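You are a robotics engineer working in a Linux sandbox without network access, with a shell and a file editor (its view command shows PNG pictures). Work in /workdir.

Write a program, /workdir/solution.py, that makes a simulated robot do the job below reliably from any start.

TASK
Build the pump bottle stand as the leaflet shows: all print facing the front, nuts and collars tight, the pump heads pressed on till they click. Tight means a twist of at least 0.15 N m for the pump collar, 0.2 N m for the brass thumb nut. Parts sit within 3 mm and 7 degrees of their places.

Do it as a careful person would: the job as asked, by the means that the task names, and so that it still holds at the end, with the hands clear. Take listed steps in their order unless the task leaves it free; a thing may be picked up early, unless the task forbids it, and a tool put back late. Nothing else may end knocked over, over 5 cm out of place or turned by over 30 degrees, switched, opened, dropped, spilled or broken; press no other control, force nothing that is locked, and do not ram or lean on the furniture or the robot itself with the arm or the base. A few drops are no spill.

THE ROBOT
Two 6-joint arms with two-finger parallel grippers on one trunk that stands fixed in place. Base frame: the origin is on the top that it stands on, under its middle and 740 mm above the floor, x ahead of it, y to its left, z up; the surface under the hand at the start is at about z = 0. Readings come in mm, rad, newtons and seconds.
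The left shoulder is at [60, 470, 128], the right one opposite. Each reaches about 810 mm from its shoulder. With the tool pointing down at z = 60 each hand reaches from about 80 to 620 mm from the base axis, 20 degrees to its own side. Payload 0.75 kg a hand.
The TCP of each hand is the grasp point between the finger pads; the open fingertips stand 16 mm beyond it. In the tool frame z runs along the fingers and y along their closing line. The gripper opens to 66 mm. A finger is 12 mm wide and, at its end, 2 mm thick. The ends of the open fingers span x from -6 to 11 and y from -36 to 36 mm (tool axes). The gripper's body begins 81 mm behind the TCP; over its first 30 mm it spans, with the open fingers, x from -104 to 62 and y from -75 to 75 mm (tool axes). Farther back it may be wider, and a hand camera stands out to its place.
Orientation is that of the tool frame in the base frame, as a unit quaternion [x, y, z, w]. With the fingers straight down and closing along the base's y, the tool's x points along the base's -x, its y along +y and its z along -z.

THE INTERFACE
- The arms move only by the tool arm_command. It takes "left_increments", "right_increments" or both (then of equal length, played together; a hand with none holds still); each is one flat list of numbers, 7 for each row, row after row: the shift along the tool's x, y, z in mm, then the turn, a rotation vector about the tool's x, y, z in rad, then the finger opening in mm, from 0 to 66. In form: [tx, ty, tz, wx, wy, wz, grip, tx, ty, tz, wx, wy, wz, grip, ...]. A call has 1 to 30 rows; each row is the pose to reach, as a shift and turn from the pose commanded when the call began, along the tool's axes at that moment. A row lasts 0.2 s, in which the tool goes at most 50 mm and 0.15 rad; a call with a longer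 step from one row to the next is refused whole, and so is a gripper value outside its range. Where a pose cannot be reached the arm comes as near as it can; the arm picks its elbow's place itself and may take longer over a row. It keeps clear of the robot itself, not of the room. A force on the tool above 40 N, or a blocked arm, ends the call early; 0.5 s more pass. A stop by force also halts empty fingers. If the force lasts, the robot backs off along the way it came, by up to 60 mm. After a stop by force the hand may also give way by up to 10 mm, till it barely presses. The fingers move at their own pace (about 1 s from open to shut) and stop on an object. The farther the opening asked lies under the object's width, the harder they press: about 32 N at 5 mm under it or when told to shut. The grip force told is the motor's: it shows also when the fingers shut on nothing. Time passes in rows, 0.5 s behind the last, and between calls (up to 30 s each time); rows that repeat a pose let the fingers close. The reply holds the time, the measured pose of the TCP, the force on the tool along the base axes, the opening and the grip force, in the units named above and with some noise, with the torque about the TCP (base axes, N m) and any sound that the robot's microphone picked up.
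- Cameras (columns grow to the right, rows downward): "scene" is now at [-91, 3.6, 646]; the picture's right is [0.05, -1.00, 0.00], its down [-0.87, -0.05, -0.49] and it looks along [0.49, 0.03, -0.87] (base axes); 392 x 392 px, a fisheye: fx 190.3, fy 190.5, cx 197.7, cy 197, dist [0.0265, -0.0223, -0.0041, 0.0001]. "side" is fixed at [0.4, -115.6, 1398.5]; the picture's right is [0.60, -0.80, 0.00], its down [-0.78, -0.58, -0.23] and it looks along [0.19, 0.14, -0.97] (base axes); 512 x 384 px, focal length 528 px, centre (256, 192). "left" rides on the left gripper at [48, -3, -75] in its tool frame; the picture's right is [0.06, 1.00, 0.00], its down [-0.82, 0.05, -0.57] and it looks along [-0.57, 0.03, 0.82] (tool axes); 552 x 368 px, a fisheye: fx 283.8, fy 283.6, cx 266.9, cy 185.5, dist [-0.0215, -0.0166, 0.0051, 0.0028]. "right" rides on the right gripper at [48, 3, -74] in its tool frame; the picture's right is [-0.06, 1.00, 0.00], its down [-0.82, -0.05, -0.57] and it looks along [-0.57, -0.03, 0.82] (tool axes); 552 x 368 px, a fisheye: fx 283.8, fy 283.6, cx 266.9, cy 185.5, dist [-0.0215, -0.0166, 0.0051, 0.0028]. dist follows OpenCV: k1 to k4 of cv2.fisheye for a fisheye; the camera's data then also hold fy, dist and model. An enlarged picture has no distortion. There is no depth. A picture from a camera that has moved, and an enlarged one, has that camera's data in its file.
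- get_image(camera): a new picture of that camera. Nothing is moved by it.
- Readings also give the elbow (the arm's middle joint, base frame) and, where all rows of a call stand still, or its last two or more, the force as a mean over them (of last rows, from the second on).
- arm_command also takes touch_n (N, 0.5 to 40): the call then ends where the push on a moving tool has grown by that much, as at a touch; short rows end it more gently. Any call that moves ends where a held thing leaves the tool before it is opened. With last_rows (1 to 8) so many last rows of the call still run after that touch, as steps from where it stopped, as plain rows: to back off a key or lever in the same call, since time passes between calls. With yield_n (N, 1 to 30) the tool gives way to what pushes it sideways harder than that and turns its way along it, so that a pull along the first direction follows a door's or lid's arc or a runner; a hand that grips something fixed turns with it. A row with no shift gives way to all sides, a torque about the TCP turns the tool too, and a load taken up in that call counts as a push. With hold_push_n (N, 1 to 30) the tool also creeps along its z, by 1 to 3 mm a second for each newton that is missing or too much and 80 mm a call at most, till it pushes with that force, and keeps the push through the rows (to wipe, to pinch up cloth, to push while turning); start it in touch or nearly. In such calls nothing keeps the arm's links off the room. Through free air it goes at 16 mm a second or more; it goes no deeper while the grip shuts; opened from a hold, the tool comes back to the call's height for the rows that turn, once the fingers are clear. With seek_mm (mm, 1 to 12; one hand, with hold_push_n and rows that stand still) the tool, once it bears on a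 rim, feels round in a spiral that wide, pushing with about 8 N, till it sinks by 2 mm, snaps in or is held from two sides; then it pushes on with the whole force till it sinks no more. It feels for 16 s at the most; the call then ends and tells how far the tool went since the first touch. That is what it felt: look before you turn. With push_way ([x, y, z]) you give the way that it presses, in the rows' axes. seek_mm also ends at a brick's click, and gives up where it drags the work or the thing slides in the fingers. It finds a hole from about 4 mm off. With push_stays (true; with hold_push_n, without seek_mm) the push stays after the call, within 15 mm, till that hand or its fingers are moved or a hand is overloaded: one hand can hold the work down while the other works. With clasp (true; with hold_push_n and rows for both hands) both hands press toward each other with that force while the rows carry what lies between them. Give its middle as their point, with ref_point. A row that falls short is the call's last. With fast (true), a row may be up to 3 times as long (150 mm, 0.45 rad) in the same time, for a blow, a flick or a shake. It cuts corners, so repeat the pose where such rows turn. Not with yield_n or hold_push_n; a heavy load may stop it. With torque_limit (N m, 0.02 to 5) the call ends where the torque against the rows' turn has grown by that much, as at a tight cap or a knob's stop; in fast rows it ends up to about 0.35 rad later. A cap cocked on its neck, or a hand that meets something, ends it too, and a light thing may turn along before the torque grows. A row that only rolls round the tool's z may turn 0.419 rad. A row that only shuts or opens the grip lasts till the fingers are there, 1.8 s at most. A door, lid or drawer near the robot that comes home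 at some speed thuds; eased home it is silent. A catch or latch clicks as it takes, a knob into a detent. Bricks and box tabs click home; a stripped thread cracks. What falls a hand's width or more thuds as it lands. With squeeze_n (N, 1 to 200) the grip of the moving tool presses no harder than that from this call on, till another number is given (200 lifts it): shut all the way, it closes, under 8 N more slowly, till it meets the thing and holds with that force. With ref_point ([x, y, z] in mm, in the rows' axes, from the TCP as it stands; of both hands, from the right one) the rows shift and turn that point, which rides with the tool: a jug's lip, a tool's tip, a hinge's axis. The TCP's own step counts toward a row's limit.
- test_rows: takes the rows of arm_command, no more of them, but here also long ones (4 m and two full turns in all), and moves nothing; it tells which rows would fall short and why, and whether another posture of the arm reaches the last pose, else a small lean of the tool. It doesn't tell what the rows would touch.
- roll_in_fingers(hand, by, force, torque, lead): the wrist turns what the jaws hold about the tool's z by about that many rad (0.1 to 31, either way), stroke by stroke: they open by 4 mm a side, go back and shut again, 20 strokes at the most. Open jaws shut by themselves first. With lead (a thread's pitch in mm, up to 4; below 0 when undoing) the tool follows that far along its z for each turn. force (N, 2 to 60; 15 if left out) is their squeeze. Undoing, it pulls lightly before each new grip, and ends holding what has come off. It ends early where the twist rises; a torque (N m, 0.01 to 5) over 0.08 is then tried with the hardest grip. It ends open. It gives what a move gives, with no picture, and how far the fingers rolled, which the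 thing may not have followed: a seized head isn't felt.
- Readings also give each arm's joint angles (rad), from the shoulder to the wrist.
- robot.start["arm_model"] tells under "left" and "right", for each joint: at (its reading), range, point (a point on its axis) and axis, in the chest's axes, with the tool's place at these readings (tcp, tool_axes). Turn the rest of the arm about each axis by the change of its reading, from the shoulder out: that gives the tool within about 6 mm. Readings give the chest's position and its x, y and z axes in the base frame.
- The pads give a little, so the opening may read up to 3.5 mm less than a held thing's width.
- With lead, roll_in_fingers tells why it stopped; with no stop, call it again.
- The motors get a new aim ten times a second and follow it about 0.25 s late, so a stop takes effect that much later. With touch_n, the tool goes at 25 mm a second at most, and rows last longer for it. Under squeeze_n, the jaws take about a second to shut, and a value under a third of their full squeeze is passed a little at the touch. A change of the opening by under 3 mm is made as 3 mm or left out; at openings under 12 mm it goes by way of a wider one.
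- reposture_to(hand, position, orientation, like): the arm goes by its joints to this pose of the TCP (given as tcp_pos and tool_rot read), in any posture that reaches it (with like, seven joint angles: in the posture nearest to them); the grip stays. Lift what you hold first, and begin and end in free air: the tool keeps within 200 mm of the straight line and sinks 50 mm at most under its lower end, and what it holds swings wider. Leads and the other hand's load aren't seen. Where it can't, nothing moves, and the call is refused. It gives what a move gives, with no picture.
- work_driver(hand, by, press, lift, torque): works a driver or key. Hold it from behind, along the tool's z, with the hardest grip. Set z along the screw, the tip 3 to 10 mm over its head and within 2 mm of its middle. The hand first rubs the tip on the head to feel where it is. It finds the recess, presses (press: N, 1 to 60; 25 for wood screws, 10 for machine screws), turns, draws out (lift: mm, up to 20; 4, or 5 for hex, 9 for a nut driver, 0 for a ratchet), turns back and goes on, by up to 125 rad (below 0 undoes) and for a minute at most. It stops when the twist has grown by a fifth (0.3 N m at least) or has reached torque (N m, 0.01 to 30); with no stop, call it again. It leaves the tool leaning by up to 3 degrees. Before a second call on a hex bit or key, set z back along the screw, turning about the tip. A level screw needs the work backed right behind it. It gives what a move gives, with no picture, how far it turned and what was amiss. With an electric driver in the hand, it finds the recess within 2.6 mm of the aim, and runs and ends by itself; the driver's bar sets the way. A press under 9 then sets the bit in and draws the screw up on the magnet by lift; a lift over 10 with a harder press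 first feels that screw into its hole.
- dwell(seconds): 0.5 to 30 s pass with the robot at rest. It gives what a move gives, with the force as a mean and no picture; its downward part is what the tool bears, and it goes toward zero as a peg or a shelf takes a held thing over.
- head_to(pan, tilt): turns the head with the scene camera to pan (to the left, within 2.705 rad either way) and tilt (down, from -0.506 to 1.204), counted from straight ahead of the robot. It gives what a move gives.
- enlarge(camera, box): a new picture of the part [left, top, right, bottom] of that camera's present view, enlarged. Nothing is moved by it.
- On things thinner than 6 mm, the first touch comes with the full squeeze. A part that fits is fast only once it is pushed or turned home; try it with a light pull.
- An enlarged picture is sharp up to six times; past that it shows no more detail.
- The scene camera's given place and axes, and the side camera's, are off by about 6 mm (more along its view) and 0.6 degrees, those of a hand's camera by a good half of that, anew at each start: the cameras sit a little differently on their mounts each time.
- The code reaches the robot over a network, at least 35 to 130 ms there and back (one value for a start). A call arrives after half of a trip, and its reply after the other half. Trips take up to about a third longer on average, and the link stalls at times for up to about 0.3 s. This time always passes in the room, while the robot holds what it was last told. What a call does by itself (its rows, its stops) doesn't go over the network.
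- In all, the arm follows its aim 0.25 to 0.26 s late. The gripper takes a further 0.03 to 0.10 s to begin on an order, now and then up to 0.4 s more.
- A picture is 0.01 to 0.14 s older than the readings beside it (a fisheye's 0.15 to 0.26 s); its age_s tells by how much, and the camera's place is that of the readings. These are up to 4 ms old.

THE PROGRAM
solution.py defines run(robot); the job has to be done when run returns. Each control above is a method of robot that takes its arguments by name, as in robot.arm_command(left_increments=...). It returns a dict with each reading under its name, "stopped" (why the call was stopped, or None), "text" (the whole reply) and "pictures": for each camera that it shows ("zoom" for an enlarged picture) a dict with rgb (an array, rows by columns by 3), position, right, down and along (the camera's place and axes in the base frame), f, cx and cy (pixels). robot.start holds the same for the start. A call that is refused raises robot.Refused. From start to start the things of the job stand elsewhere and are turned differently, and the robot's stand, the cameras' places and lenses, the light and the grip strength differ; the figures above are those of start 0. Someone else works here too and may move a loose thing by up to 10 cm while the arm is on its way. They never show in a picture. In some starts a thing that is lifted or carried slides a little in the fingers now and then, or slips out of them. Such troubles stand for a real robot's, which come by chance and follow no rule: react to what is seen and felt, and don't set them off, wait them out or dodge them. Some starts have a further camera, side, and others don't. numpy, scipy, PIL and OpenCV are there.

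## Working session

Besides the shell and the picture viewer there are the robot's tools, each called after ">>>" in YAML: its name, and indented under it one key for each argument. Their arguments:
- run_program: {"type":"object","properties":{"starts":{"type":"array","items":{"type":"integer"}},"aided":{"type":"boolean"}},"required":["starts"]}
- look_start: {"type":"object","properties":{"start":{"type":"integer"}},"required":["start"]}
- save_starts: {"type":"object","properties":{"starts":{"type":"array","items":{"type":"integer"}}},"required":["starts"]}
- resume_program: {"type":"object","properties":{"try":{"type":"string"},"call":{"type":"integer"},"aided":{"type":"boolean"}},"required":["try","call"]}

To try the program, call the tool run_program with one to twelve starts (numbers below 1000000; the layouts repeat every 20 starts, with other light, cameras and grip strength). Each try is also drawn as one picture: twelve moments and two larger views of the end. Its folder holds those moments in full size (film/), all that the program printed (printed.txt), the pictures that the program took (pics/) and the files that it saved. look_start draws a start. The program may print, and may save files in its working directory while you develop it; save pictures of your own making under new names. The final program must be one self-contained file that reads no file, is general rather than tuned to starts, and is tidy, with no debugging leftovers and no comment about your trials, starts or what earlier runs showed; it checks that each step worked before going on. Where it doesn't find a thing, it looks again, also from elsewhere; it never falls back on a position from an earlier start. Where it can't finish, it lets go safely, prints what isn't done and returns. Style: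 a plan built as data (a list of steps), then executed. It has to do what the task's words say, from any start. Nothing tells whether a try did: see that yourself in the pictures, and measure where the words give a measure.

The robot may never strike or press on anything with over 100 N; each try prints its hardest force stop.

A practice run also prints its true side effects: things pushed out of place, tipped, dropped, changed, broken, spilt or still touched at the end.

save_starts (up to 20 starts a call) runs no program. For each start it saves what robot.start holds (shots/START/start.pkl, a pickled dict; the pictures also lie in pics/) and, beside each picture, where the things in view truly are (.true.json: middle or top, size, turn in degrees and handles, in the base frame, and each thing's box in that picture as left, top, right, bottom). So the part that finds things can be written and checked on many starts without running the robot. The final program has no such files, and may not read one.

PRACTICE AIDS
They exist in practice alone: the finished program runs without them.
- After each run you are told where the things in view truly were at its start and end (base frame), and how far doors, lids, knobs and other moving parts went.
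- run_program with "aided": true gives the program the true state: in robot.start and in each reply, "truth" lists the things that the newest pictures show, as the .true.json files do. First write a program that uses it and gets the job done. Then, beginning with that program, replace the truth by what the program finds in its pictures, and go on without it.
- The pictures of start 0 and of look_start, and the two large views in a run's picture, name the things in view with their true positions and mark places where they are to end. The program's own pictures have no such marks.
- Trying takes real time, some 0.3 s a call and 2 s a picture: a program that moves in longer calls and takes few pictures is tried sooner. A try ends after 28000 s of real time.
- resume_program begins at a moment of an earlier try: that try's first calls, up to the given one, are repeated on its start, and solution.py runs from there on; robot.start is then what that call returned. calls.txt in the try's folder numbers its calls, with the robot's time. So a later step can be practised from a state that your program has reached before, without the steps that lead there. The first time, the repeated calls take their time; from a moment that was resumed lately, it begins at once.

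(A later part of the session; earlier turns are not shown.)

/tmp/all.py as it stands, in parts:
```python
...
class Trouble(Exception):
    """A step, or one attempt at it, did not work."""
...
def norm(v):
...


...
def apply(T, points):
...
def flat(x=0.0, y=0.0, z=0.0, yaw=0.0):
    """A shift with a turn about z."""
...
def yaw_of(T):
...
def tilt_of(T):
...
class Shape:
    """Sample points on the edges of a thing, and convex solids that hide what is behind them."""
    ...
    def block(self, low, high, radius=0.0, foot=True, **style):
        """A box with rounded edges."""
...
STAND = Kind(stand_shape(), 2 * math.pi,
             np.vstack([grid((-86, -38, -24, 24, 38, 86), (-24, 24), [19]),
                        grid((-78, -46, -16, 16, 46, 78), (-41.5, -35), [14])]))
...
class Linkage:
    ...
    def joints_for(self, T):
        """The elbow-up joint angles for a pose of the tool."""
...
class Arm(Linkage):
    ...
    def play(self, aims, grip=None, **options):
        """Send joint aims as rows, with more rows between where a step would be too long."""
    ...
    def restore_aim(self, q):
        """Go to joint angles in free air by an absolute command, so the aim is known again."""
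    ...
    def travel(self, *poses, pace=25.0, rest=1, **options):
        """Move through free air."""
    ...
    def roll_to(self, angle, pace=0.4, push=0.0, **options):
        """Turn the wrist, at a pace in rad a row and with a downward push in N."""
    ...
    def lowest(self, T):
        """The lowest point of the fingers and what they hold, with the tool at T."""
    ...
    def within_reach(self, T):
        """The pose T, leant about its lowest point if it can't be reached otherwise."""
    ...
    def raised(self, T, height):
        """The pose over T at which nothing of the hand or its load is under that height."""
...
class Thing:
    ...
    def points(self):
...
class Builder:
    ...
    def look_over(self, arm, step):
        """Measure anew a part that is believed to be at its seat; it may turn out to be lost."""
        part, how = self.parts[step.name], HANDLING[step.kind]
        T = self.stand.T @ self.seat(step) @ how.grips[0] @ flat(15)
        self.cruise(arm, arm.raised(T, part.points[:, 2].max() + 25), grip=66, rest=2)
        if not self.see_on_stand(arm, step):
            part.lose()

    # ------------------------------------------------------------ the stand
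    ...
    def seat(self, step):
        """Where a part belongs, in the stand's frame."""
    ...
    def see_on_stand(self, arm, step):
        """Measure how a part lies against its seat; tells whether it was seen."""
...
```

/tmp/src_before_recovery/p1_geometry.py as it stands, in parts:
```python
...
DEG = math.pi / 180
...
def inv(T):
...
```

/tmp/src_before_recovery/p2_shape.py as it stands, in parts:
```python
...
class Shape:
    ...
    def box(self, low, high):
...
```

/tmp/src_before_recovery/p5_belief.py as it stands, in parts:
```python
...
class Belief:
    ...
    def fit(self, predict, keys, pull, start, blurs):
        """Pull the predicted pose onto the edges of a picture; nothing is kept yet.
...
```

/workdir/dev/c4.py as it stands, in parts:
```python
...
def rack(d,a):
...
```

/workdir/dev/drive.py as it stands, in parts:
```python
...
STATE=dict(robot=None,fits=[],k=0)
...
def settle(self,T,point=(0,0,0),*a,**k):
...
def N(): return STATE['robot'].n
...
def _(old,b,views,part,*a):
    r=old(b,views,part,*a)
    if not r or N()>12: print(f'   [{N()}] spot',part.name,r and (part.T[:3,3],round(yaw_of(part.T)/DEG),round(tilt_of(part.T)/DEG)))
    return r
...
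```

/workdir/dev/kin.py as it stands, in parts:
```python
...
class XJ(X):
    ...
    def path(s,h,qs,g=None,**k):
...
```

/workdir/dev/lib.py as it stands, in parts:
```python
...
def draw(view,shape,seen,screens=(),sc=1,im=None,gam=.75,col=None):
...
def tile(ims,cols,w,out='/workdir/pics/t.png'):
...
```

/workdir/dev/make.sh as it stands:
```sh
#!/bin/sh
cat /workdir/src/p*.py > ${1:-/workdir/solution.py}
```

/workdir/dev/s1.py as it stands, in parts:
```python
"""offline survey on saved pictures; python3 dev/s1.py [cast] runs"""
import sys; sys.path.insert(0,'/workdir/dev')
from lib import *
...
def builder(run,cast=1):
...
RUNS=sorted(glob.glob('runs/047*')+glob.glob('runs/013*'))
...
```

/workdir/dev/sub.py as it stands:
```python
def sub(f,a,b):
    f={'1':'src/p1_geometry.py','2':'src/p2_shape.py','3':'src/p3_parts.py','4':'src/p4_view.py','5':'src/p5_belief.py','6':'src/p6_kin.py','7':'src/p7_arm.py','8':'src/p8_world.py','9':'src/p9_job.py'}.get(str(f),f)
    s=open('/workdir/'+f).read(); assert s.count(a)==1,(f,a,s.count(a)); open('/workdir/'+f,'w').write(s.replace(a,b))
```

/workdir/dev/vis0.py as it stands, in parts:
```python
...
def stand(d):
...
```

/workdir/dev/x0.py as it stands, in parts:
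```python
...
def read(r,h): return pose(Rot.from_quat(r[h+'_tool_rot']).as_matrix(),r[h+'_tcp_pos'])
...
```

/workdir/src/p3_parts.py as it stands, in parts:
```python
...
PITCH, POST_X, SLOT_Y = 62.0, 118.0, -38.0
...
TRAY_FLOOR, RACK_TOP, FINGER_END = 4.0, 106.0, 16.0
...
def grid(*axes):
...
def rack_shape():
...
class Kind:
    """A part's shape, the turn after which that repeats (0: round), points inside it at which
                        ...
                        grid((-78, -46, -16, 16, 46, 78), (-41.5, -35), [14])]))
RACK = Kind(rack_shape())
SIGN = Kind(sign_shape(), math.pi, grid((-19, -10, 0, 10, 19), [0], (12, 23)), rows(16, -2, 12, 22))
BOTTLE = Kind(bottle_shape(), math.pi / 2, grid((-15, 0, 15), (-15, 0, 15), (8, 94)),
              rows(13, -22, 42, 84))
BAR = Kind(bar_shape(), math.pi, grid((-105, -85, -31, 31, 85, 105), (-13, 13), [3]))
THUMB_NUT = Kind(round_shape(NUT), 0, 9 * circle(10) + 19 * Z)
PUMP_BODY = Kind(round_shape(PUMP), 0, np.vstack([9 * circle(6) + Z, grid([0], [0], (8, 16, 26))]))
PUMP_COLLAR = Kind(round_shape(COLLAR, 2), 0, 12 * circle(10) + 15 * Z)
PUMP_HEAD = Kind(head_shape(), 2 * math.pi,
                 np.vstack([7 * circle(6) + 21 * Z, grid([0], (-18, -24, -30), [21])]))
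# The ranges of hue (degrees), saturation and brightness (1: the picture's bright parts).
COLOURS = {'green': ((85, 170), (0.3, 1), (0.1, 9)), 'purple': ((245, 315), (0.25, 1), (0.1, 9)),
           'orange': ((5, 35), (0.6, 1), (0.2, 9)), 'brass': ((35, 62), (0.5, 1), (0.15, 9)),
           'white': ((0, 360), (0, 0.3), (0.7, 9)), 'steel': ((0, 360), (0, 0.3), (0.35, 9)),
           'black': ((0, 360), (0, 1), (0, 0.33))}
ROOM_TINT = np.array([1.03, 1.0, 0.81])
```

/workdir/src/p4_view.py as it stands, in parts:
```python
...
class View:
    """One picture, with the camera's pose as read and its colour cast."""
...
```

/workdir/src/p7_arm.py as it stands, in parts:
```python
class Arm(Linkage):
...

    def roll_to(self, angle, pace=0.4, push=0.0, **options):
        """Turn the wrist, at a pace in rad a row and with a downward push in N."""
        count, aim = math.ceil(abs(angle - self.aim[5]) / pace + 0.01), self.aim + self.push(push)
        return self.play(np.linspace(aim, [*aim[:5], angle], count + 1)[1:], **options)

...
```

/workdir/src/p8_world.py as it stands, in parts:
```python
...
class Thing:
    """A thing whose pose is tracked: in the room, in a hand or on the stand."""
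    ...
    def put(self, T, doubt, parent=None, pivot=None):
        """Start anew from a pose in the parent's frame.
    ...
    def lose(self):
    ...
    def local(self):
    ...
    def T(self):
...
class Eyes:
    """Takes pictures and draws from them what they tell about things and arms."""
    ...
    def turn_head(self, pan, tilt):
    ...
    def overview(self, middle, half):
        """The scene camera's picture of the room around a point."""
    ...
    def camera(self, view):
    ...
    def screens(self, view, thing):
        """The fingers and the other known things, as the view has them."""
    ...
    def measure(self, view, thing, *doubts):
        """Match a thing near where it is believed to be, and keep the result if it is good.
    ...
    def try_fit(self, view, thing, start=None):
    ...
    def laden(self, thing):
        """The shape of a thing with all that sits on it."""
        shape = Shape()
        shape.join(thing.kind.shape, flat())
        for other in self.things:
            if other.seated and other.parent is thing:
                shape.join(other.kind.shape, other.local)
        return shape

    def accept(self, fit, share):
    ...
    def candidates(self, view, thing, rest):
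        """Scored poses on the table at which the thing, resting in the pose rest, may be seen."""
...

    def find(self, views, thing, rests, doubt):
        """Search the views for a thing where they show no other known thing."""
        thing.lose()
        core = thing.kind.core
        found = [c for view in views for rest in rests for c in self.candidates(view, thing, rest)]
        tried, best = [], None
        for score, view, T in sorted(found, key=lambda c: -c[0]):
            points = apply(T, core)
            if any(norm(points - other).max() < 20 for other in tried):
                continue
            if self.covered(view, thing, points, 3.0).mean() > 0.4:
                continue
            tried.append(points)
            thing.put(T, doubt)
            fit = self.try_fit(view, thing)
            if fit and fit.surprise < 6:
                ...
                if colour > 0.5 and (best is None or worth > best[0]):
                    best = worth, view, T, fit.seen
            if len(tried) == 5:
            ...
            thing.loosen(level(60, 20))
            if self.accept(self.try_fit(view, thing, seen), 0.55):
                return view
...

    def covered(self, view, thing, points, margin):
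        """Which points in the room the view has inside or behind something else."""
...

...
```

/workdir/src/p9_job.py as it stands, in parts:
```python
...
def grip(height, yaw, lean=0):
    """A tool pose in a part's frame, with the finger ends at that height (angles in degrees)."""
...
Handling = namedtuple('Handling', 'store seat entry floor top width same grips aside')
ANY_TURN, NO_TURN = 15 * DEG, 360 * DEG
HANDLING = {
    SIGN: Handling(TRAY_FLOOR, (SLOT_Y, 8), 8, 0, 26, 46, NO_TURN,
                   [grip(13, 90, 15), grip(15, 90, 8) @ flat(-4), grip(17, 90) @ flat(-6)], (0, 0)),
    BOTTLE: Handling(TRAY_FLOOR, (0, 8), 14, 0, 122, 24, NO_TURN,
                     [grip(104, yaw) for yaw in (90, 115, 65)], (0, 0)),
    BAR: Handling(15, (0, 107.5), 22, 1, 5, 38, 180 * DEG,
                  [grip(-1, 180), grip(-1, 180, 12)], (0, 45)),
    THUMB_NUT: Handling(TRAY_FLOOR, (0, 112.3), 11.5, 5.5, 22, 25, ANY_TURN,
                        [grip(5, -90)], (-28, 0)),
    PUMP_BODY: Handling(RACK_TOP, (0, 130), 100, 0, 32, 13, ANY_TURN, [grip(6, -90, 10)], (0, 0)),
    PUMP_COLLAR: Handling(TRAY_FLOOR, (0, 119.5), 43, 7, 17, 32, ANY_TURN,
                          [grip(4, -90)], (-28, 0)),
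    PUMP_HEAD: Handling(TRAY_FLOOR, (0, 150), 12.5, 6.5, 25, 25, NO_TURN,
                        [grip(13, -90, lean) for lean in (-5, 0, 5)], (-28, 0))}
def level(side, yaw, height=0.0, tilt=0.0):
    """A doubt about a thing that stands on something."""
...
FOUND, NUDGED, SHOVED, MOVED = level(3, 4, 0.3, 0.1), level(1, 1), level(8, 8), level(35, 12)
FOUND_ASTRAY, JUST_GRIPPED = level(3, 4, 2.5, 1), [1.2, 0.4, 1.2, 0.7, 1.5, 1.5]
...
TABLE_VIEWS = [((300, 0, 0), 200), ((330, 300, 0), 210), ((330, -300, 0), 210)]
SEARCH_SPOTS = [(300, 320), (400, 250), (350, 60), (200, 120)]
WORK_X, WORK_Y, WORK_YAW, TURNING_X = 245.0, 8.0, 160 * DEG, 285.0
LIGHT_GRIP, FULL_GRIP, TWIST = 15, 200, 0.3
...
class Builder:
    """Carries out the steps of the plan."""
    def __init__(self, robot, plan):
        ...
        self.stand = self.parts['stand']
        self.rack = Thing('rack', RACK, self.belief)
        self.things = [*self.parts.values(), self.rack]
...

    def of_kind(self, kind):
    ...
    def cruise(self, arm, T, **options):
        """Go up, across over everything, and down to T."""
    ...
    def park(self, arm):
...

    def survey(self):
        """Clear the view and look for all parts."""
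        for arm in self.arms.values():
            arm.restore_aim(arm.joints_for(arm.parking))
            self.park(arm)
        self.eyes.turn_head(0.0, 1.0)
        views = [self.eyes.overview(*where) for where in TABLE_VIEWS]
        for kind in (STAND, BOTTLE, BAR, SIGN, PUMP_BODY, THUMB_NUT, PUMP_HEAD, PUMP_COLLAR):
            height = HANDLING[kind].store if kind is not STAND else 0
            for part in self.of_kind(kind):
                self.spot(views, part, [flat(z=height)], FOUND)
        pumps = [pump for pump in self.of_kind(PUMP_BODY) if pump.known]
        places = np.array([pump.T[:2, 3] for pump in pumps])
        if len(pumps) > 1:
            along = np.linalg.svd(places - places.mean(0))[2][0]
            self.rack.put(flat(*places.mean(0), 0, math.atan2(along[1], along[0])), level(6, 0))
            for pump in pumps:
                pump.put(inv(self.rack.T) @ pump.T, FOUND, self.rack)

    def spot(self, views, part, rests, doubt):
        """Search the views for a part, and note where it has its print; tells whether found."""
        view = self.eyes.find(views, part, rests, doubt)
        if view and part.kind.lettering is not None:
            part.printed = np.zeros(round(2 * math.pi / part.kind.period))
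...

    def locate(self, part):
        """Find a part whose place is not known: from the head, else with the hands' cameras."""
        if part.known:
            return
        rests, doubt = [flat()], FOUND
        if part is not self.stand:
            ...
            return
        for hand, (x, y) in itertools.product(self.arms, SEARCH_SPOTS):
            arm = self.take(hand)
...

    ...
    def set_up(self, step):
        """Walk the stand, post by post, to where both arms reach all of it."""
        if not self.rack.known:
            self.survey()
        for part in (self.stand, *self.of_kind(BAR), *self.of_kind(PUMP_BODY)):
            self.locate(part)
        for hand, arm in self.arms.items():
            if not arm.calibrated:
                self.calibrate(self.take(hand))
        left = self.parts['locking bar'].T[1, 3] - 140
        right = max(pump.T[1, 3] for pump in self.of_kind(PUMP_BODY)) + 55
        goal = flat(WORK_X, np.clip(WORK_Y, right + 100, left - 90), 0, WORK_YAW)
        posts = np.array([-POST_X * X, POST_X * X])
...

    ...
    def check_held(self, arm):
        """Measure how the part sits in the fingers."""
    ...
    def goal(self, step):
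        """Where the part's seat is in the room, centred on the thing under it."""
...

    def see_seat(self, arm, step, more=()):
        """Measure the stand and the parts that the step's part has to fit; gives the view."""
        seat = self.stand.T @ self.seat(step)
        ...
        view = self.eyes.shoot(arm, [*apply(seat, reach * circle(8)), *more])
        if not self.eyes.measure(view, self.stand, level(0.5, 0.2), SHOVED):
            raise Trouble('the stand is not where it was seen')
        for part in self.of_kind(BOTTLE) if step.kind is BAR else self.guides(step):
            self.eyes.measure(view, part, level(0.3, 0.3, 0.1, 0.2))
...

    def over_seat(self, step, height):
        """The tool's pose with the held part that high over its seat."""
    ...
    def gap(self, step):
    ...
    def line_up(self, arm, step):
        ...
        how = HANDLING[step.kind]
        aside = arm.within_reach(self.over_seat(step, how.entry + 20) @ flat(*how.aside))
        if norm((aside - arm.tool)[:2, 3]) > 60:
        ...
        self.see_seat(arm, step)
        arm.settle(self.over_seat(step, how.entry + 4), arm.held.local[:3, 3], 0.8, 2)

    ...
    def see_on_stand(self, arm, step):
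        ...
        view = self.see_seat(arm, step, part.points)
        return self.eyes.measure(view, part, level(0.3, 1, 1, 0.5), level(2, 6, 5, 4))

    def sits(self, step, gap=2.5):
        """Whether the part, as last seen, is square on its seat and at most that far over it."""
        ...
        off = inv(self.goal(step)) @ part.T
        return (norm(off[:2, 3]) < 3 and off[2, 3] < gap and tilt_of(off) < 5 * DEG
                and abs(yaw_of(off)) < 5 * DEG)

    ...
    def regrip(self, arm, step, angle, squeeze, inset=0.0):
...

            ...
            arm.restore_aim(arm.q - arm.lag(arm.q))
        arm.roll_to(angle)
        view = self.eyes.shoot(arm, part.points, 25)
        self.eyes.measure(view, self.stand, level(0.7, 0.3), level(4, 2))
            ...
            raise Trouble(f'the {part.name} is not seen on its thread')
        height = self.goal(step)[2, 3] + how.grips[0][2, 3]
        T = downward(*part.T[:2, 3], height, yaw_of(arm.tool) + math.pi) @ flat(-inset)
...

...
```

```bash
cd /workdir; cat > /tmp/e1.py <<'E'
from sub import sub
# rack
sub(3,'''    shape = Shape()
    shape.box([-108, -17, RACK_TOP - 3], [108, 17, RACK_TOP])
    for side in (1, -1):
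        shape.box([side * 108, -17, 0], [side * 103, 17, RACK_TOP])
    return shape
''','''    shape = Shape(step=5)
    shape.block([-106, -17, RACK_TOP - 3], [106, 17, RACK_TOP], crease=False)
    for x in (-104, 104):
        shape.block([x - 2, -17, TRAY_FLOOR], [x + 2, 17, RACK_TOP - 3], crease=False)
    return shape
''')
sub(3,"RACK = Kind(rack_shape())","RACK = Kind(rack_shape(), math.pi, grid((-98, -40, -28, 28, 40, 98), (-10, 10), [RACK_TOP]))")
sub(3,"""           'white': ((0, 360), (0, 0.3), (0.7, 9)), 'steel': ((0, 360), (0, 0.3), (0.35, 9)),
           'black': ((0, 360), (0, 1), (0, 0.33))}""","""           'white': ((0, 360), (0, 0.24), (0.62, 9)), 'steel': ((0, 360), (0, 0.24), (0.3, 9)),
           'grey': ((0, 360), (0, 0.2), (0.22, 0.7)), 'black': ((0, 360), (0, 1), (0, 0.34))}""")
sub(3,"'green': ((85, 170), (0.3, 1), (0.1, 9)), 'purple': ((245, 315), (0.25, 1), (0.1, 9)),","'green': ((85, 170), (0.22, 1), (0.1, 9)), 'purple': ((245, 315), (0.18, 1), (0.1, 9)),")
sub(3,"'orange': ((5, 35), (0.6, 1), (0.2, 9)), 'brass': ((35, 62), (0.5, 1), (0.15, 9)),","'orange': ((5, 34), (0.55, 1), (0.2, 9)), 'brass': ((34, 62), (0.45, 1), (0.15, 9)),")
sub(8,'''        for score, view, T in sorted(found, key=lambda c: -c[0]):
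            points''','''        for score, view, T in sorted((c for c in found if c[0] > 0.42), key=lambda c: -c[0]):
            points''')
sub(8,"self.accept(self.try_fit(view, thing, seen), 0.55)","self.accept(self.try_fit(view, thing, seen), 0.65)")
sub(9,"Thing('rack', RACK, self.belief)","Thing('rack', RACK, self.belief, 'grey')")
s=open('/workdir/src/p9_job.py').read()
a=s.index('    def survey(self):'); b=s.index('    def spot(self')
sub(9,s[a:b],'''    def survey(self):
        """Clear the view and look for everything that is neither held nor on the stand."""
        for arm in self.arms.values():
            self.park(arm)
        views = [self.eyes.overview(*where) for where in TABLE_VIEWS]
        untouched = not any(arm.calibrated for arm in self.arms.values())
        loose = [thing for kind in SEARCH_ORDER for thing in self.things
                 if thing.kind is kind and thing.parent in (None, self.rack)]
        for thing in loose:
            thing.lose()
        if not self.stand.known:
            self.spot(views, self.stand, FOUND)
        for thing in loose:
            self.spot(views, thing, FOUND if untouched else FOUND_ASTRAY)
        for pump in self.of_kind(PUMP_BODY):
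            if pump in loose and pump.known and self.rack.known and pump.T[2, 3] > RACK_TOP - 10:
                pump.put(inv(self.rack.T) @ pump.T, FOUND, self.rack)

''')
sub(9,'''    def spot(self, views, part, rests, doubt):
        """Search the views for a part, and note where it has its print; tells whether found."""
        view = self.eyes.find(views, part, rests, doubt)
''','''    def spot(self, views, part, doubt):
        """Search the views for a part, and note where it has its print; tells whether found."""
        heights = {HANDLING[part.kind].store} if part.kind in HANDLING else {0}
        view = self.eyes.find(views, part, [flat(z=height) for height in heights], doubt)
''')
s=open('/workdir/src/p9_job.py').read()
a=s.index('''        if part.known:
            return
        rests, doubt'''); b=s.index('        for hand, (x, y) in itertools')
sub(9,s[a:b],'''        if not part.known:
            self.survey()
        if part.known:
            return
        doubt = FOUND if part is self.stand else FOUND_ASTRAY
''')
sub(9,"part, rests, doubt):\n                    return","part, doubt):\n                    return")
sub(9,'''SEARCH_SPOTS = ''','''SEARCH_ORDER = (BOTTLE, BAR, SIGN, RACK, PUMP_BODY, THUMB_NUT, PUMP_HEAD, PUMP_COLLAR)
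SEARCH_SPOTS = ''')
sub(9,'''        if not self.rack.known:
            self.survey()
        for part in (self.stand, *self.of_kind(BAR), *self.of_kind(PUMP_BODY)):
            self.locate(part)
''','''        if not self.stand.known:
            self.eyes.turn_head(0.0, 1.0)
            for arm in self.arms.values():
                arm.restore_aim(arm.joints_for(arm.parking))
        bar = self.parts['locking bar']
        for thing in (self.stand, bar, self.rack):
            self.locate(thing)
''')
sub(9,'''        left = self.parts['locking bar'].T[1, 3] - 140
        right = max(pump.T[1, 3] for pump in self.of_kind(PUMP_BODY)) + 55
''','''        left, right = bar.T[1, 3] - 140, self.rack.T[1, 3] + 125
''')
# seats
sub(9,"Handling(TRAY_FLOOR, (SLOT_Y, 8), 8, 0, 26","Handling(TRAY_FLOOR, (SLOT_Y, 8), 8, 0.5, 26")
sub(9,"Handling(TRAY_FLOOR, (0, 8), 14, 0, 122","Handling(TRAY_FLOOR, (0, 8), 14, 1, 122")
sub(9,"Handling(15, (0, 107.5), 22, 1, 5","Handling(15, (0, 109), 20.5, 0.5, 5")
sub(9,"Handling(TRAY_FLOOR, (0, 112.3), 11.5, 5.5, 22, 25, ANY_TURN,\n                        [grip(5, -90)]","Handling(TRAY_FLOOR, (0, 113.3), 10.5, 4.5, 22, 25, ANY_TURN,\n                        [grip(7, -90)]")
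sub(9,"Handling(RACK_TOP, (0, 130), 100, 0, 32","Handling(RACK_TOP, (0, 130.5), 100, 1.5, 32")
sub(9,"Handling(TRAY_FLOOR, (0, 119.5), 43, 7, 17","Handling(TRAY_FLOOR, (0, 122), 40.5, 4.5, 17")
sub(9,"Handling(TRAY_FLOOR, (0, 150), 12.5, 6.5, 25","Handling(TRAY_FLOOR, (0, 150.5), 12, 6, 25")
sub(9,"def sits(self, step, gap=2.5):","def sits(self, step, gap=2.8):")
sub(9,'''tilt_of(off) < 5 * DEG
                and abs(yaw_of(off)) < 5 * DEG)''','''tilt_of(off) < 6.5 * DEG
                and abs(yaw_of(off)) < 6 * DEG)''')
# looks
sub(9,'''    def see_seat(self, arm, step, more=()):
        """Measure the stand and the parts that the step's part has to fit; gives the view."""''','''    def see_seat(self, arm, step, more=(), doubts=(SHOVED,)):
        """Measure the stand and what the step's part has to fit; gives the view if it matched."""''')
sub(9,'''        if not self.eyes.measure(view, self.stand, level(0.5, 0.2), SHOVED):
            raise Trouble('the stand is not where it was seen')
''','''        if not self.eyes.measure(view, self.stand, level(0.5, 0.2), *doubts):
            return None
''')
s=open('/workdir/src/p9_job.py').read()
a=s.index('        aside = arm.within_reach(self.over_seat(step, how.entry + 20) @'); b=s.index('        arm.settle(self.over_seat(step, how.entry + 4)')
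sub(9,s[a:b],'''        for x, y, rise in OTHER_VIEWS:
            above = self.over_seat(step, how.entry + 20 + rise)
            aside = arm.within_reach(above @ flat(*how.aside) @ flat(x, y))
            if norm((above - arm.tool)[:2, 3]) > 90:
                self.cruise(arm, aside, rest=2)
            else:
                arm.travel(arm.raised(arm.tool, arm.lowest(above)[2]), aside, pace=8, rest=2)
            self.check_held(arm)
            if self.see_seat(arm, step):
                break
        else:
            raise Trouble('the stand is not where it was seen')
        arm.travel(arm.within_reach(self.over_seat(step, how.entry + 12)),
                   arm.within_reach(self.over_seat(step, how.entry + 6)), pace=8, rest=2)
        self.check_held(arm)
        self.see_seat(arm, step, doubts=())
''')
sub(9,'''WORK_X, WORK_Y''','''OTHER_VIEWS = [(0, 0, 0), (-25, 10, 25), (15, -25, 35)]
WORK_X, WORK_Y''')
sub(9,"        return self.eyes.measure(view, part, level(0.3, 1, 1, 0.5), level(2, 6, 5, 4))","        return view and self.eyes.measure(view, part, level(0.3, 1, 1, 0.5), level(2, 6, 5, 4))")
sub(7,'''    def roll_to(self, angle, pace=0.4, push=0.0, **options):''','''    def roll_to(self, angle, pace=0.4, push=0.0, rest=0, **options):''')
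sub(7,'''        return self.play(np.linspace(aim, [*aim[:5], angle], count + 1)[1:], **options)''','''        aims = list(np.linspace(aim, [*aim[:5], angle], count + 1)[1:])
        return self.play(aims + aims[-1:] * rest, **options)''')
sub(9,"        arm.roll_to(angle)\n","        arm.roll_to(angle, rest=3)\n")
sub(9,"height = self.goal(step)[2, 3] + how.grips[0][2, 3]","height = self.goal(step)[2, 3] + np.clip(self.gap(step), 0, how.floor) + how.grips[0][2, 3]")
E
PYTHONPATH=dev python3 /tmp/e1.py && cat > dev/s2.py <<'E'
import sys; sys.path.insert(0,'/workdir/dev')
from s1 import *
import inspect,textwrap
src=open('src/p8_world.py').read(); src=src[src.index('    def find('):src.index('    def covered(')]
src=src.replace("best = worth, view, T, fit.seen","best = worth, view, T, fit.seen; thing.score=(fit.share,colour,score)")
exec(textwrap.dedent(src),vars(lib)); Eyes.find=lib.find
S={}; TT={}
_spot=Builder.spot
def spot(b,v,p,d): t=time.time(); r=_spot(b,v,p,d); TT.setdefault(p.name.split()[-1],[]).append(time.time()-t); return r
Builder.spot=spot
for run in RUNS[int(sys.argv[1])::2]:
    b=builder(run); t0=time.time(); b.eyes.turn_head(0,1); b.survey()
    print(run[-8:],round(time.time()-t0),[p.name for p in b.things if not p.known],np.ravel([p.local[:2,3] for p in b.of_kind(PUMP_BODY) if p.known]).round(1),flush=True)
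    for p in b.things:
        if p.known: S.setdefault(p.name.split()[-1],[]).append(p.score)
for k,v in S.items(): print(k,np.min(v,0),np.median(v,0),np.mean(TT[k]).round(1))
E
(python3 dev/s2.py 0 > /tmp/a0 2>&1 & python3 dev/s2.py 1 > /tmp/a1 2>&1; wait); cat /tmp/a0 /tmp/a1
```

```text
start100 34 ['rack'] [ 392.7 -182.1  393.4 -251.8  394.5 -322. ]
start102 36 ['rack'] [ 445.2 -297.7  445.7 -438.1  445.3 -367.7]
start104 33 ['rack'] [ 442.3 -199.3  442.7 -269.5  443.  -339.8]
start106 33 ['shampoo pump body', 'conditioner pump body', 'body wash pump body'] []
start108 33 ['rack'] [ 434.7 -265.6  434.6 -335.5  434.4 -195.5]
start200 35 ['rack'] [ 394.4 -187.3  395.3 -257.4  396.2 -327.5]
start202 37 ['rack'] [ 432.1 -380.9  430.7 -450.8  433.  -310.6]
start204 33 ['rack'] [ 432.7 -201.9  432.2 -272.   431.8 -342.3]
start206 33 ['rack'] [ 442.1 -266.1  442.1 -196.   441.5 -336. ]
start208 31 ['rack'] [ 431.4 -199.1  431.5 -269.   431.3 -339. ]
stand [0.97 0.62 0.52] [0.99 0.98 0.56] 12.2
sign [0.82 0.9  0.54] [0.9  1.   0.59] 0.7
bottle [0.87 0.78 0.58] [0.96 0.89 0.68] 0.7
bar [0.94 1.   0.55] [0.96 1.   0.61] 2.7
nut [0.97 1.   0.63] [0.98 1.   0.69] 0.3
body [0.9  0.89 0.56] [0.93 1.   0.6 ] 0.4
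collar [0.86 1.   0.57] [0.97 1.   0.64] 0.5
head [0.77 1.   0.53] [0.86 1.   0.61] 2.6
rack [0.66 0.83 0.42] [0.66 0.83 0.42] 3.5
start101 35 ['rack'] [ 436.8 -225.7  437.8 -155.8  436.5 -295.8]
start103 33 ['rack'] [ 392.4 -200.7  391.7 -270.6  391.3 -340.8]
start105 31 ['shampoo pump body', 'conditioner pump body', 'body wash pump body'] []
start107 32 ['shampoo pump body', 'conditioner pump body', 'body wash pump body'] []
start109 31 ['shampoo pump body', 'conditioner pump body', 'body wash pump body'] []
start201 33 ['rack'] [ 438.3 -223.4  438.7 -293.6  439.  -153.6]
start203 35 ['rack'] [ 392.5 -268.1  392.2 -198.   392.7 -338.3]
start205 32 ['shampoo pump body', 'conditioner pump body', 'body wash pump body'] []
start207 33 ['shampoo pump body', 'conditioner pump body', 'body wash pump body'] []
start209 33 ['rack'] [ 439.5 -197.1  439.5 -267.1  439.6 -336.9]
stand [0.99 0.92 0.53] [0.99 0.98 0.58] 11.7
sign [0.77 0.9  0.56] [0.93 1.   0.59] 0.7
bottle [0.89 0.78 0.62] [0.97 0.94 0.69] 0.6
bar [0.93 1.   0.59] [0.96 1.   0.61] 2.6
nut [0.97 1.   0.67] [0.99 1.   0.69] 0.4
body [0.92 0.89 0.57] [0.94 1.   0.61] 0.3
collar [0.81 1.   0.56] [0.98 1.   0.67] 0.6
head [0.81 1.   0.57] [0.88 1.   0.63] 2.6
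rack [0.68 0.83 0.42] [0.74 0.92 0.45] 3.4
```

```bash
cd /workdir; cat > /tmp/e1.py <<'E'
from sub import sub
sub(3,'''    shape = Shape(step=5)
    shape.block([-106, -17, RACK_TOP - 3], [106, 17, RACK_TOP], crease=False)
    for x in (-104, 104):
        shape.block([x - 2, -17, TRAY_FLOOR], [x + 2, 17, RACK_TOP - 3], crease=False)
''','''    shape = Shape(step=4)
    shape.block([-106, -17, RACK_TOP - 3], [106, 17, RACK_TOP], crease=False)
    for x in (-104, 104):
        shape.box([x - 2, -17, TRAY_FLOOR], [x + 2, 17, RACK_TOP - 3])
''')
sub(9,"SIGN, RACK, PUMP_BODY,","SIGN, PUMP_BODY, RACK,")
E
PYTHONPATH=dev python3 /tmp/e1.py; (python3 dev/s2.py 0 > /tmp/a0 2>&1 & python3 dev/s2.py 1 > /tmp/a1 2>&1; wait); cat /tmp/a0 /tmp/a1 | grep -v '^[bnch]\|^sign\|^stand'
```

```text
start100 33 [] [-471.2 -233.5 -540.8 -238.2 -610.8 -243.4]
start102 35 [] [-517.7 -130.6 -657.  -112.9 -587.1 -121.6]
start104 32 [] [ 66.6   1.   -4.1   0.5 -74.9   0.3]
start106 33 [] [ 62.5  -0.1  -7.5  -0.3 -77.2   0. ]
start108 32 [] [-539.9 -225.8 -609.9 -225.2 -469.8 -225.9]
start200 31 [] [-448.  -232.8 -517.9 -237.9 -587.7 -243. ]
start202 36 [] [-587.8 -122.3 -657.1 -112.9 -518.  -131. ]
start204 32 [] [ 65.1  -0.3  -5.3  -0.1 -75.9  -0. ]
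start206 32 [] [ -6.4  -0.4  63.9   0.2 -76.5  -0.6]
start208 30 [] [  -0.4   -0.1  -70.5    0.  -140.6    0.3]
rack [0.75 0.75 0.43] [0.82 0.92 0.48] 3.6
start101 33 [] [ -5.8   0.4  64.4   0.5 -76.1  -0.2]
start103 32 [] [-487.3 -206.7 -557.3 -207.7 -627.5 -209. ]
start105 31 [] [ 63.3  -0.   -6.9  -0.9 -76.9  -1.8]
start107 33 [] [ 64.   -0.5  -6.3  -1.3 -76.5  -1.9]
start109 31 [] [ 62.5  -1.1 -77.2  -0.4  -7.3  -0.6]
start201 31 [] [ -6.2   0.3 -76.6  -1.5  63.7   0.9]
start203 33 [] [-563.6 -209.  -493.6 -207.7 -633.9 -210.2]
start205 30 [] [ 63.3  -0.6  -6.9  -0.5 -77.1  -0.3]
start207 32 [] [ 62.8   0.3  -7.6  -1.6 -77.5  -2.5]
start209 32 [] [ 64.   -0.2  -6.2  -0.1 -76.3   0. ]
rack [0.74 0.83 0.42] [0.85 0.92 0.49] 3.6
```

```bash
cd /workdir; cat > /tmp/e1.py <<'E'
from sub import sub
sub(3,'''        shape.box([x - 2, -17, TRAY_FLOOR], [x + 2, 17, RACK_TOP - 3])
''','''        shape.block([x - 2, -17, TRAY_FLOOR], [x + 2, 17, RACK_TOP - 3], crease=False)
''')
E
PYTHONPATH=dev python3 /tmp/e1.py; cat > dev/s4.py <<'E'
import sys; sys.path.insert(0,'/workdir/dev')
from s1 import *
ims=[]
for run in RUNS[int(sys.argv[1])::2][:6]:
    b=builder(run); views=[View(p,b.eyes.lenses['scene'].cast) for p in b.robot.z]; b.eyes.turn_head(0,1)
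    for p in b.of_kind(PUMP_BODY): b.spot(views[2:],p,FOUND)
    P=np.array([p.T[:2,3] for p in b.of_kind(PUMP_BODY)]); al=np.linalg.svd(P-P.mean(0))[2][0]; T=flat(*P.mean(0),0,math.atan2(al[1],al[0]))
    C=[c for v in views for c in b.eyes.candidates(v,b.rack,flat())]; C.sort(key=lambda c:-c[0])
    near=[c for c in C if norm((c[2]-T)[:2,3])<8]; far=[c for c in C if norm((c[2]-T)[:2,3])>30]
    b.rack.put(T,FOUND); f=b.eyes.try_fit(views[2],b.rack)
    print(run[-3:],'near',near[0][0].round(2),'far',far[0][0].round(2),far[0][2][:2,3],'best off',(inv(T)@C[0][2])[:2,3],'fit',round(f.share,2),(inv(T)@b.eyes.camera(views[2])@f.seen)[:3,3])
    ims.append(draw(views[2],RACK.shape,f.seen,b.eyes.screens(views[2],b.rack),sc=3)[:500])
if sys.argv[1]=='0': tile(ims[:4],2,900)
E
(python3 dev/s4.py 0 > /tmp/a0 2>&1 & python3 dev/s4.py 1 > /tmp/a1 2>&1; wait); cat /tmp/a0 /tmp/a1
```

```text
100 near 0.53 far 0.43 [ 424. -138.] best off [-1.48 -0.58] fit 0.92 [ 2.36  4.9  -7.52]
102 near 0.61 far 0.4 [271. 195.] best off [ 1.05 -1.03] fit 0.93 [-0.77 -1.84 -3.39]
104 near 0.61 far 0.37 [325. 276.] best off [-0.67 -0.43] fit 0.95 [ 0.73  2.11 -4.08]
106 near 0.59 far 0.32 [ 388. -168.] best off [-2.06 -0.76] fit 0.94 [ 1.67  3.85 -5.39]
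108 near 0.56 far 0.33 [223. 279.] best off [-1.21  0.73] fit 0.91 [ 2.41  5.47 -7.67]
200 near 0.5 far 0.38 [ 430. -156.] best off [0.23 1.28] fit 0.96 [ 2.82  5.62 -8.06]
101 near 0.57 far 0.35 [ 475. -117.] best off [0.19 1.24] fit 0.94 [-2.36 -6.17 -8.25]
103 near 0.53 far 0.33 [433. -99.] best off [-0.97 -1.68] fit 0.91 [ 1.88  4.3  -6.85]
105 near 0.58 far 0.34 [ 472. -105.] best off [1.03 0.36] fit 0.93 [-1.06 -3.08 -5.17]
107 near 0.58 far 0.37 [ 397. -240.] best off [-0.48 -1.46] fit 0.97 [ 1.45  3.6  -5.57]
109 near 0.56 far 0.38 [463. -39.] best off [-2.45  0.11] fit 0.94 [ 2.36  5.37 -7.48]
201 near 0.58 far 0.34 [ 475. -114.] best off [-0.91 -1.93] fit 0.95 [ 1.59  4.48 -6.67]
```

View /workdir/pics/t.png

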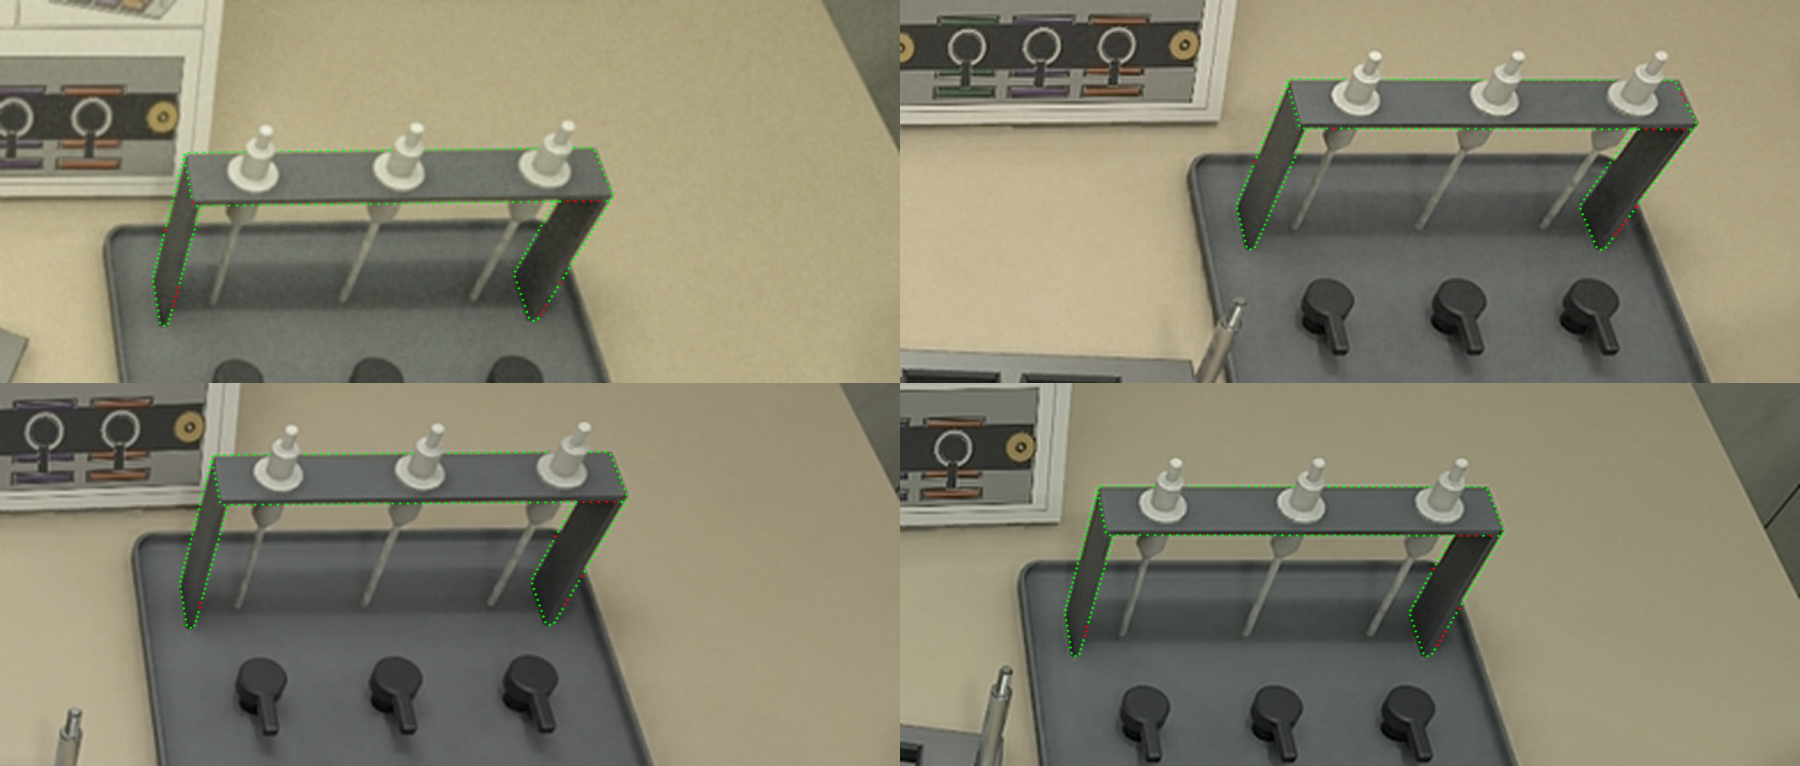

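```bash
cd /workdir; sed -i 's/\[-106, -17, RACK_TOP - 3\], \[106, 17, RACK_TOP\]/[-105, -17, RACK_TOP - 3], [105, 17, RACK_TOP]/; s/for x in (-104, 104):/for x in (-103, 103):/' src/p3_parts.py;  (python3 dev/s2.py 0 > /tmp/a0 2>&1 & python3 dev/s2.py 1 > /tmp/a1 2>&1; wait); cat /tmp/a0 /tmp/a1 | grep -v '^[bnch]\|^sign\|^stand'
```

```text
start100 31 ['rack'] [ 392.7 -182.1  393.4 -251.8  394.5 -322. ]
start102 33 ['rack'] [ 445.2 -297.7  445.7 -438.1  445.3 -367.7]
start104 32 ['rack'] [ 442.3 -199.3  442.7 -269.5  443.  -339.8]
start106 34 [] [ 62.    0.3  -7.8  -1.4 -77.3  -2.4]
start108 32 ['rack'] [ 434.7 -265.6  434.6 -335.5  434.4 -195.5]
start200 33 ['rack'] [ 394.4 -187.3  395.3 -257.4  396.2 -327.5]
start202 34 ['rack'] [ 432.1 -380.9  430.7 -450.8  433.  -310.6]
start204 33 ['rack'] [ 432.7 -201.9  432.2 -272.   431.8 -342.3]
start206 34 ['rack'] [ 442.1 -266.1  442.1 -196.   441.5 -336. ]
start208 30 ['rack'] [ 431.4 -199.1  431.5 -269.   431.3 -339. ]
rack [0.67 0.83 0.43] [0.67 0.83 0.43] 3.3
start101 32 ['rack'] [ 436.8 -225.7  437.8 -155.8  436.5 -295.8]
start103 31 ['rack'] [ 392.4 -200.7  391.7 -270.6  391.3 -340.8]
start105 30 ['rack'] [ 430.6 -200.5  430.  -270.5  429.3 -340.5]
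start107 33 ['rack'] [ 446.3 -194.3  446.6 -264.4  446.9 -334.5]
start109 32 ['rack'] [ 430.  -196.3  428.7 -335.7  429.2 -266. ]
start201 32 ['rack'] [ 438.3 -223.4  438.7 -293.6  439.  -153.6]
start203 34 ['rack'] [ 392.5 -268.1  392.2 -198.   392.7 -338.3]
start205 33 [] [ 61.5   0.6  -8.7  -1.1 -78.9  -2.7]
start207 32 ['rack'] [ 434.9 -201.   435.6 -271.4  435.3 -341.4]
start209 32 ['rack'] [ 439.5 -197.1  439.5 -267.1  439.6 -336.9]
rack [0.72 0.92 0.43] [0.72 0.92 0.43] 3.6
```

```bash
cd /workdir; cat > dev/s4.py <<'E'
import sys; sys.path.insert(0,'/workdir/dev')
from s1 import *
run=RUNS[int(sys.argv[1])]
b=builder(run); views=[View(p,b.eyes.lenses['scene'].cast) for p in b.robot.z]; b.eyes.turn_head(0,1); b.survey()
P=np.array([p.T[:2,3] for p in b.of_kind(PUMP_BODY)]); al=np.linalg.svd(P-P.mean(0))[2][0]; T=flat(*P.mean(0),0,math.atan2(al[1],al[0]))
C=[c for v in views for c in b.eyes.candidates(v,b.rack,flat())]; C.sort(key=lambda c:-c[0])
print([(c[0].round(2),(inv(T)@c[2])[:2,3].round(),b.eyes.covered(c[1],b.rack,apply(c[2],RACK.core),3.).mean()) for c in C[:6]])
b.rack.put(T,FOUND); f=b.eyes.try_fit(views[2],b.rack); print(f.share,f.surprise,(inv(T)@b.eyes.camera(views[2])@f.seen)[:3,3],b.belief['scene'])
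E
python3 dev/s4.py 2
```

```text
[(np.float32(0.42), array([-585., -199.]), np.float64(0.0)), (np.float32(0.41), array([ 4., -0.]), np.float64(0.0)), (np.float32(0.41), array([-11.,  -0.]), np.float64(0.16666666666666666)), (np.float32(0.41), array([-14.,  -0.]), np.float64(0.25)), (np.float32(0.4), array([22., -1.]), np.float64(0.5)), (np.float32(0.39), array([-555., -193.]), np.float64(0.0))]
0.5990566037735849 0.7992903595160303 [-5.81  0.47 -0.35] [ 0.14 -3.19 -8.98 -0.01 -0.   -0.  ]
```

```bash
cd /workdir; cat >> dev/s4.py <<'E'
v=views[2]; tile([draw(v,RACK.shape,inv(b.eyes.camera(v))@T,b.eyes.screens(v,b.rack),sc=4)[:600,500:]],1,1400)
E
python3 dev/s4.py 2 >/dev/null
```

```text
(no output)
```

View /workdir/pics/t.png

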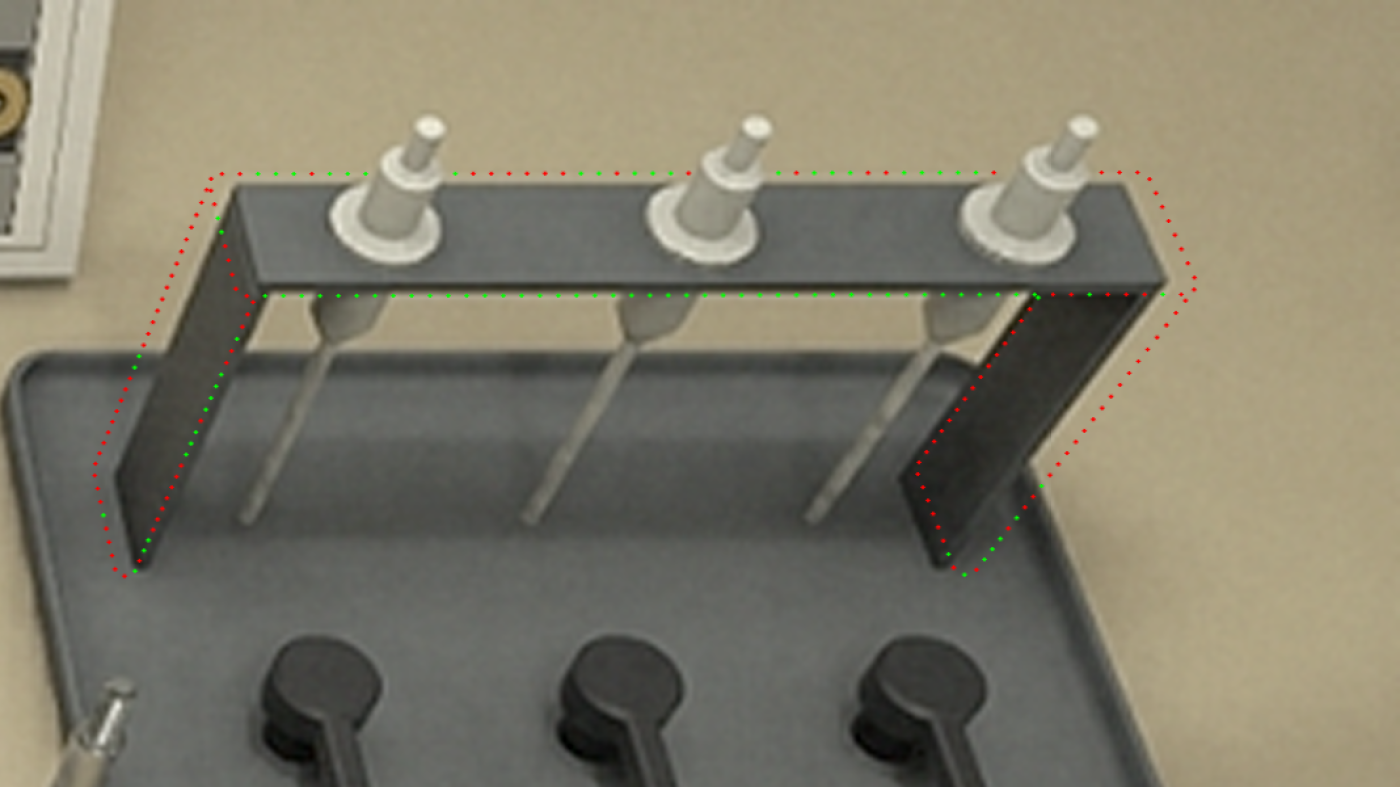

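```bash
cd /workdir; sed -i 's/\[-105, -17, RACK_TOP - 3\], \[105, 17, RACK_TOP\]/[-99.5, -15, RACK_TOP - 3], [99.5, 15, RACK_TOP]/; s/for x in (-103, 103):/for x in (-97.5, 97.5):/; s/\[x - 2, -17, TRAY_FLOOR\], \[x + 2, 17, /[x - 2, -15, TRAY_FLOOR], [x + 2, 15, /; s/grid((-98, -40, -28, 28, 40, 98), (-10, 10)/grid((-92, -42, -28, 28, 42, 92), (-8, 8)/' src/p3_parts.py;  (python3 dev/s2.py 0 > /tmp/a0 2>&1 & python3 dev/s2.py 1 > /tmp/a1 2>&1; wait); cat /tmp/a0 /tmp/a1 | grep -v '^[bnch]\|^sign\|^stand'
```

```text
start100 31 [] [ 68.7  -1.7  -0.9  -1.5 -71.   -1.8]
start102 34 [] [ 69.   -0.8 -71.1  -1.5  -0.8  -1. ]
start104 34 [] [ 69.1  -1.4  -1.1  -1.9 -71.2  -2.2]
start106 36 [] [ 69.   -1.1  -0.9  -1.4 -70.6  -1.2]
start108 33 [] [ -1.   -1.7 -70.9  -1.7  69.   -1.2]
start200 34 [] [ 69.   -1.3  -1.   -1.5 -70.9  -1.6]
start202 35 [] [ -1.4  -1.7 -71.2  -1.5  68.7  -1.3]
start204 32 [] [ 68.8  -1.8  -1.1  -1.9 -71.2  -2.1]
start206 36 [] [ -1.   -1.8  69.   -1.4 -70.8  -1.7]
start208 33 [] [ 69.   -1.2  -0.9  -1.6 -70.8  -1.6]
rack [0.91 1.   0.57] [0.95 1.   0.59] 3.5
start101 33 [] [ -0.8  -1.5  69.1  -1.9 -70.7  -1.8]
start103 33 [] [ 69.   -1.   -0.9  -1.2 -71.   -1.7]
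start105 33 [] [ 69.   -1.3  -1.   -1.6 -70.9  -1.7]
start107 33 [] [ 69.1  -1.3  -0.9  -1.7 -70.9  -2.1]
start109 32 [] [ 68.8  -1.7 -70.6  -1.3  -0.9  -1.4]
start201 31 [] [ -0.9  -1.7 -71.   -2.2  68.7  -2.4]
start203 33 [] [ -0.9  -1.5  69.   -1.1 -71.   -1.7]
start205 32 [] [ 69.   -1.3  -1.1  -1.7 -71.1  -1.9]
start207 34 [] [ 69.2  -1.1  -1.1  -2.  -71.   -2. ]
start209 34 [] [ 68.9  -1.5  -1.   -1.5 -70.8  -1.6]
rack [0.92 1.   0.56] [0.94 1.   0.6 ] 3.6
```

```bash
cd /workdir; cat > /tmp/e1.py <<'E'
from sub import sub
sub(9,'''        T = self.stand.T @ self.seat(step) @ how.grips[0] @ flat(15)
        self.cruise(arm, arm.raised(T, part.points[:, 2].max() + 25), grip=66, rest=2)
        if not self.see_on_stand(arm, step):
            part.lose()
''','''        for x, y, rise in OTHER_VIEWS:
            T = self.stand.T @ self.seat(step) @ how.grips[0] @ flat(15 + x, y)
            self.cruise(arm, arm.raised(T, part.points[:, 2].max() + 25 + rise), grip=66, rest=2)
            if self.see_on_stand(arm, step):
                return
        part.lose()
''')
sub('dev/drive.py',"if not r or N()>12: print","if not r or N()>12 and part.kind is not STAND and STATE.get('was',{}).get(part.name) is None: print")
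E
PYTHONPATH=dev python3 /tmp/e1.py; python3 -m pyflakes src/p9_job.py 2>/dev/null | head -3; dev/make.sh /tmp/all.py; python3 -m pyflakes /tmp/all.py 2>&1 | head; python3 -c "import sys; sys.path.insert(0,'dev'); import drive"; cat solution.py
```

```text
python3.13: No module named pyflakes
import sys; sys.path.insert(0,'/workdir/dev')
import drive
def run(robot): drive.full(robot)
```

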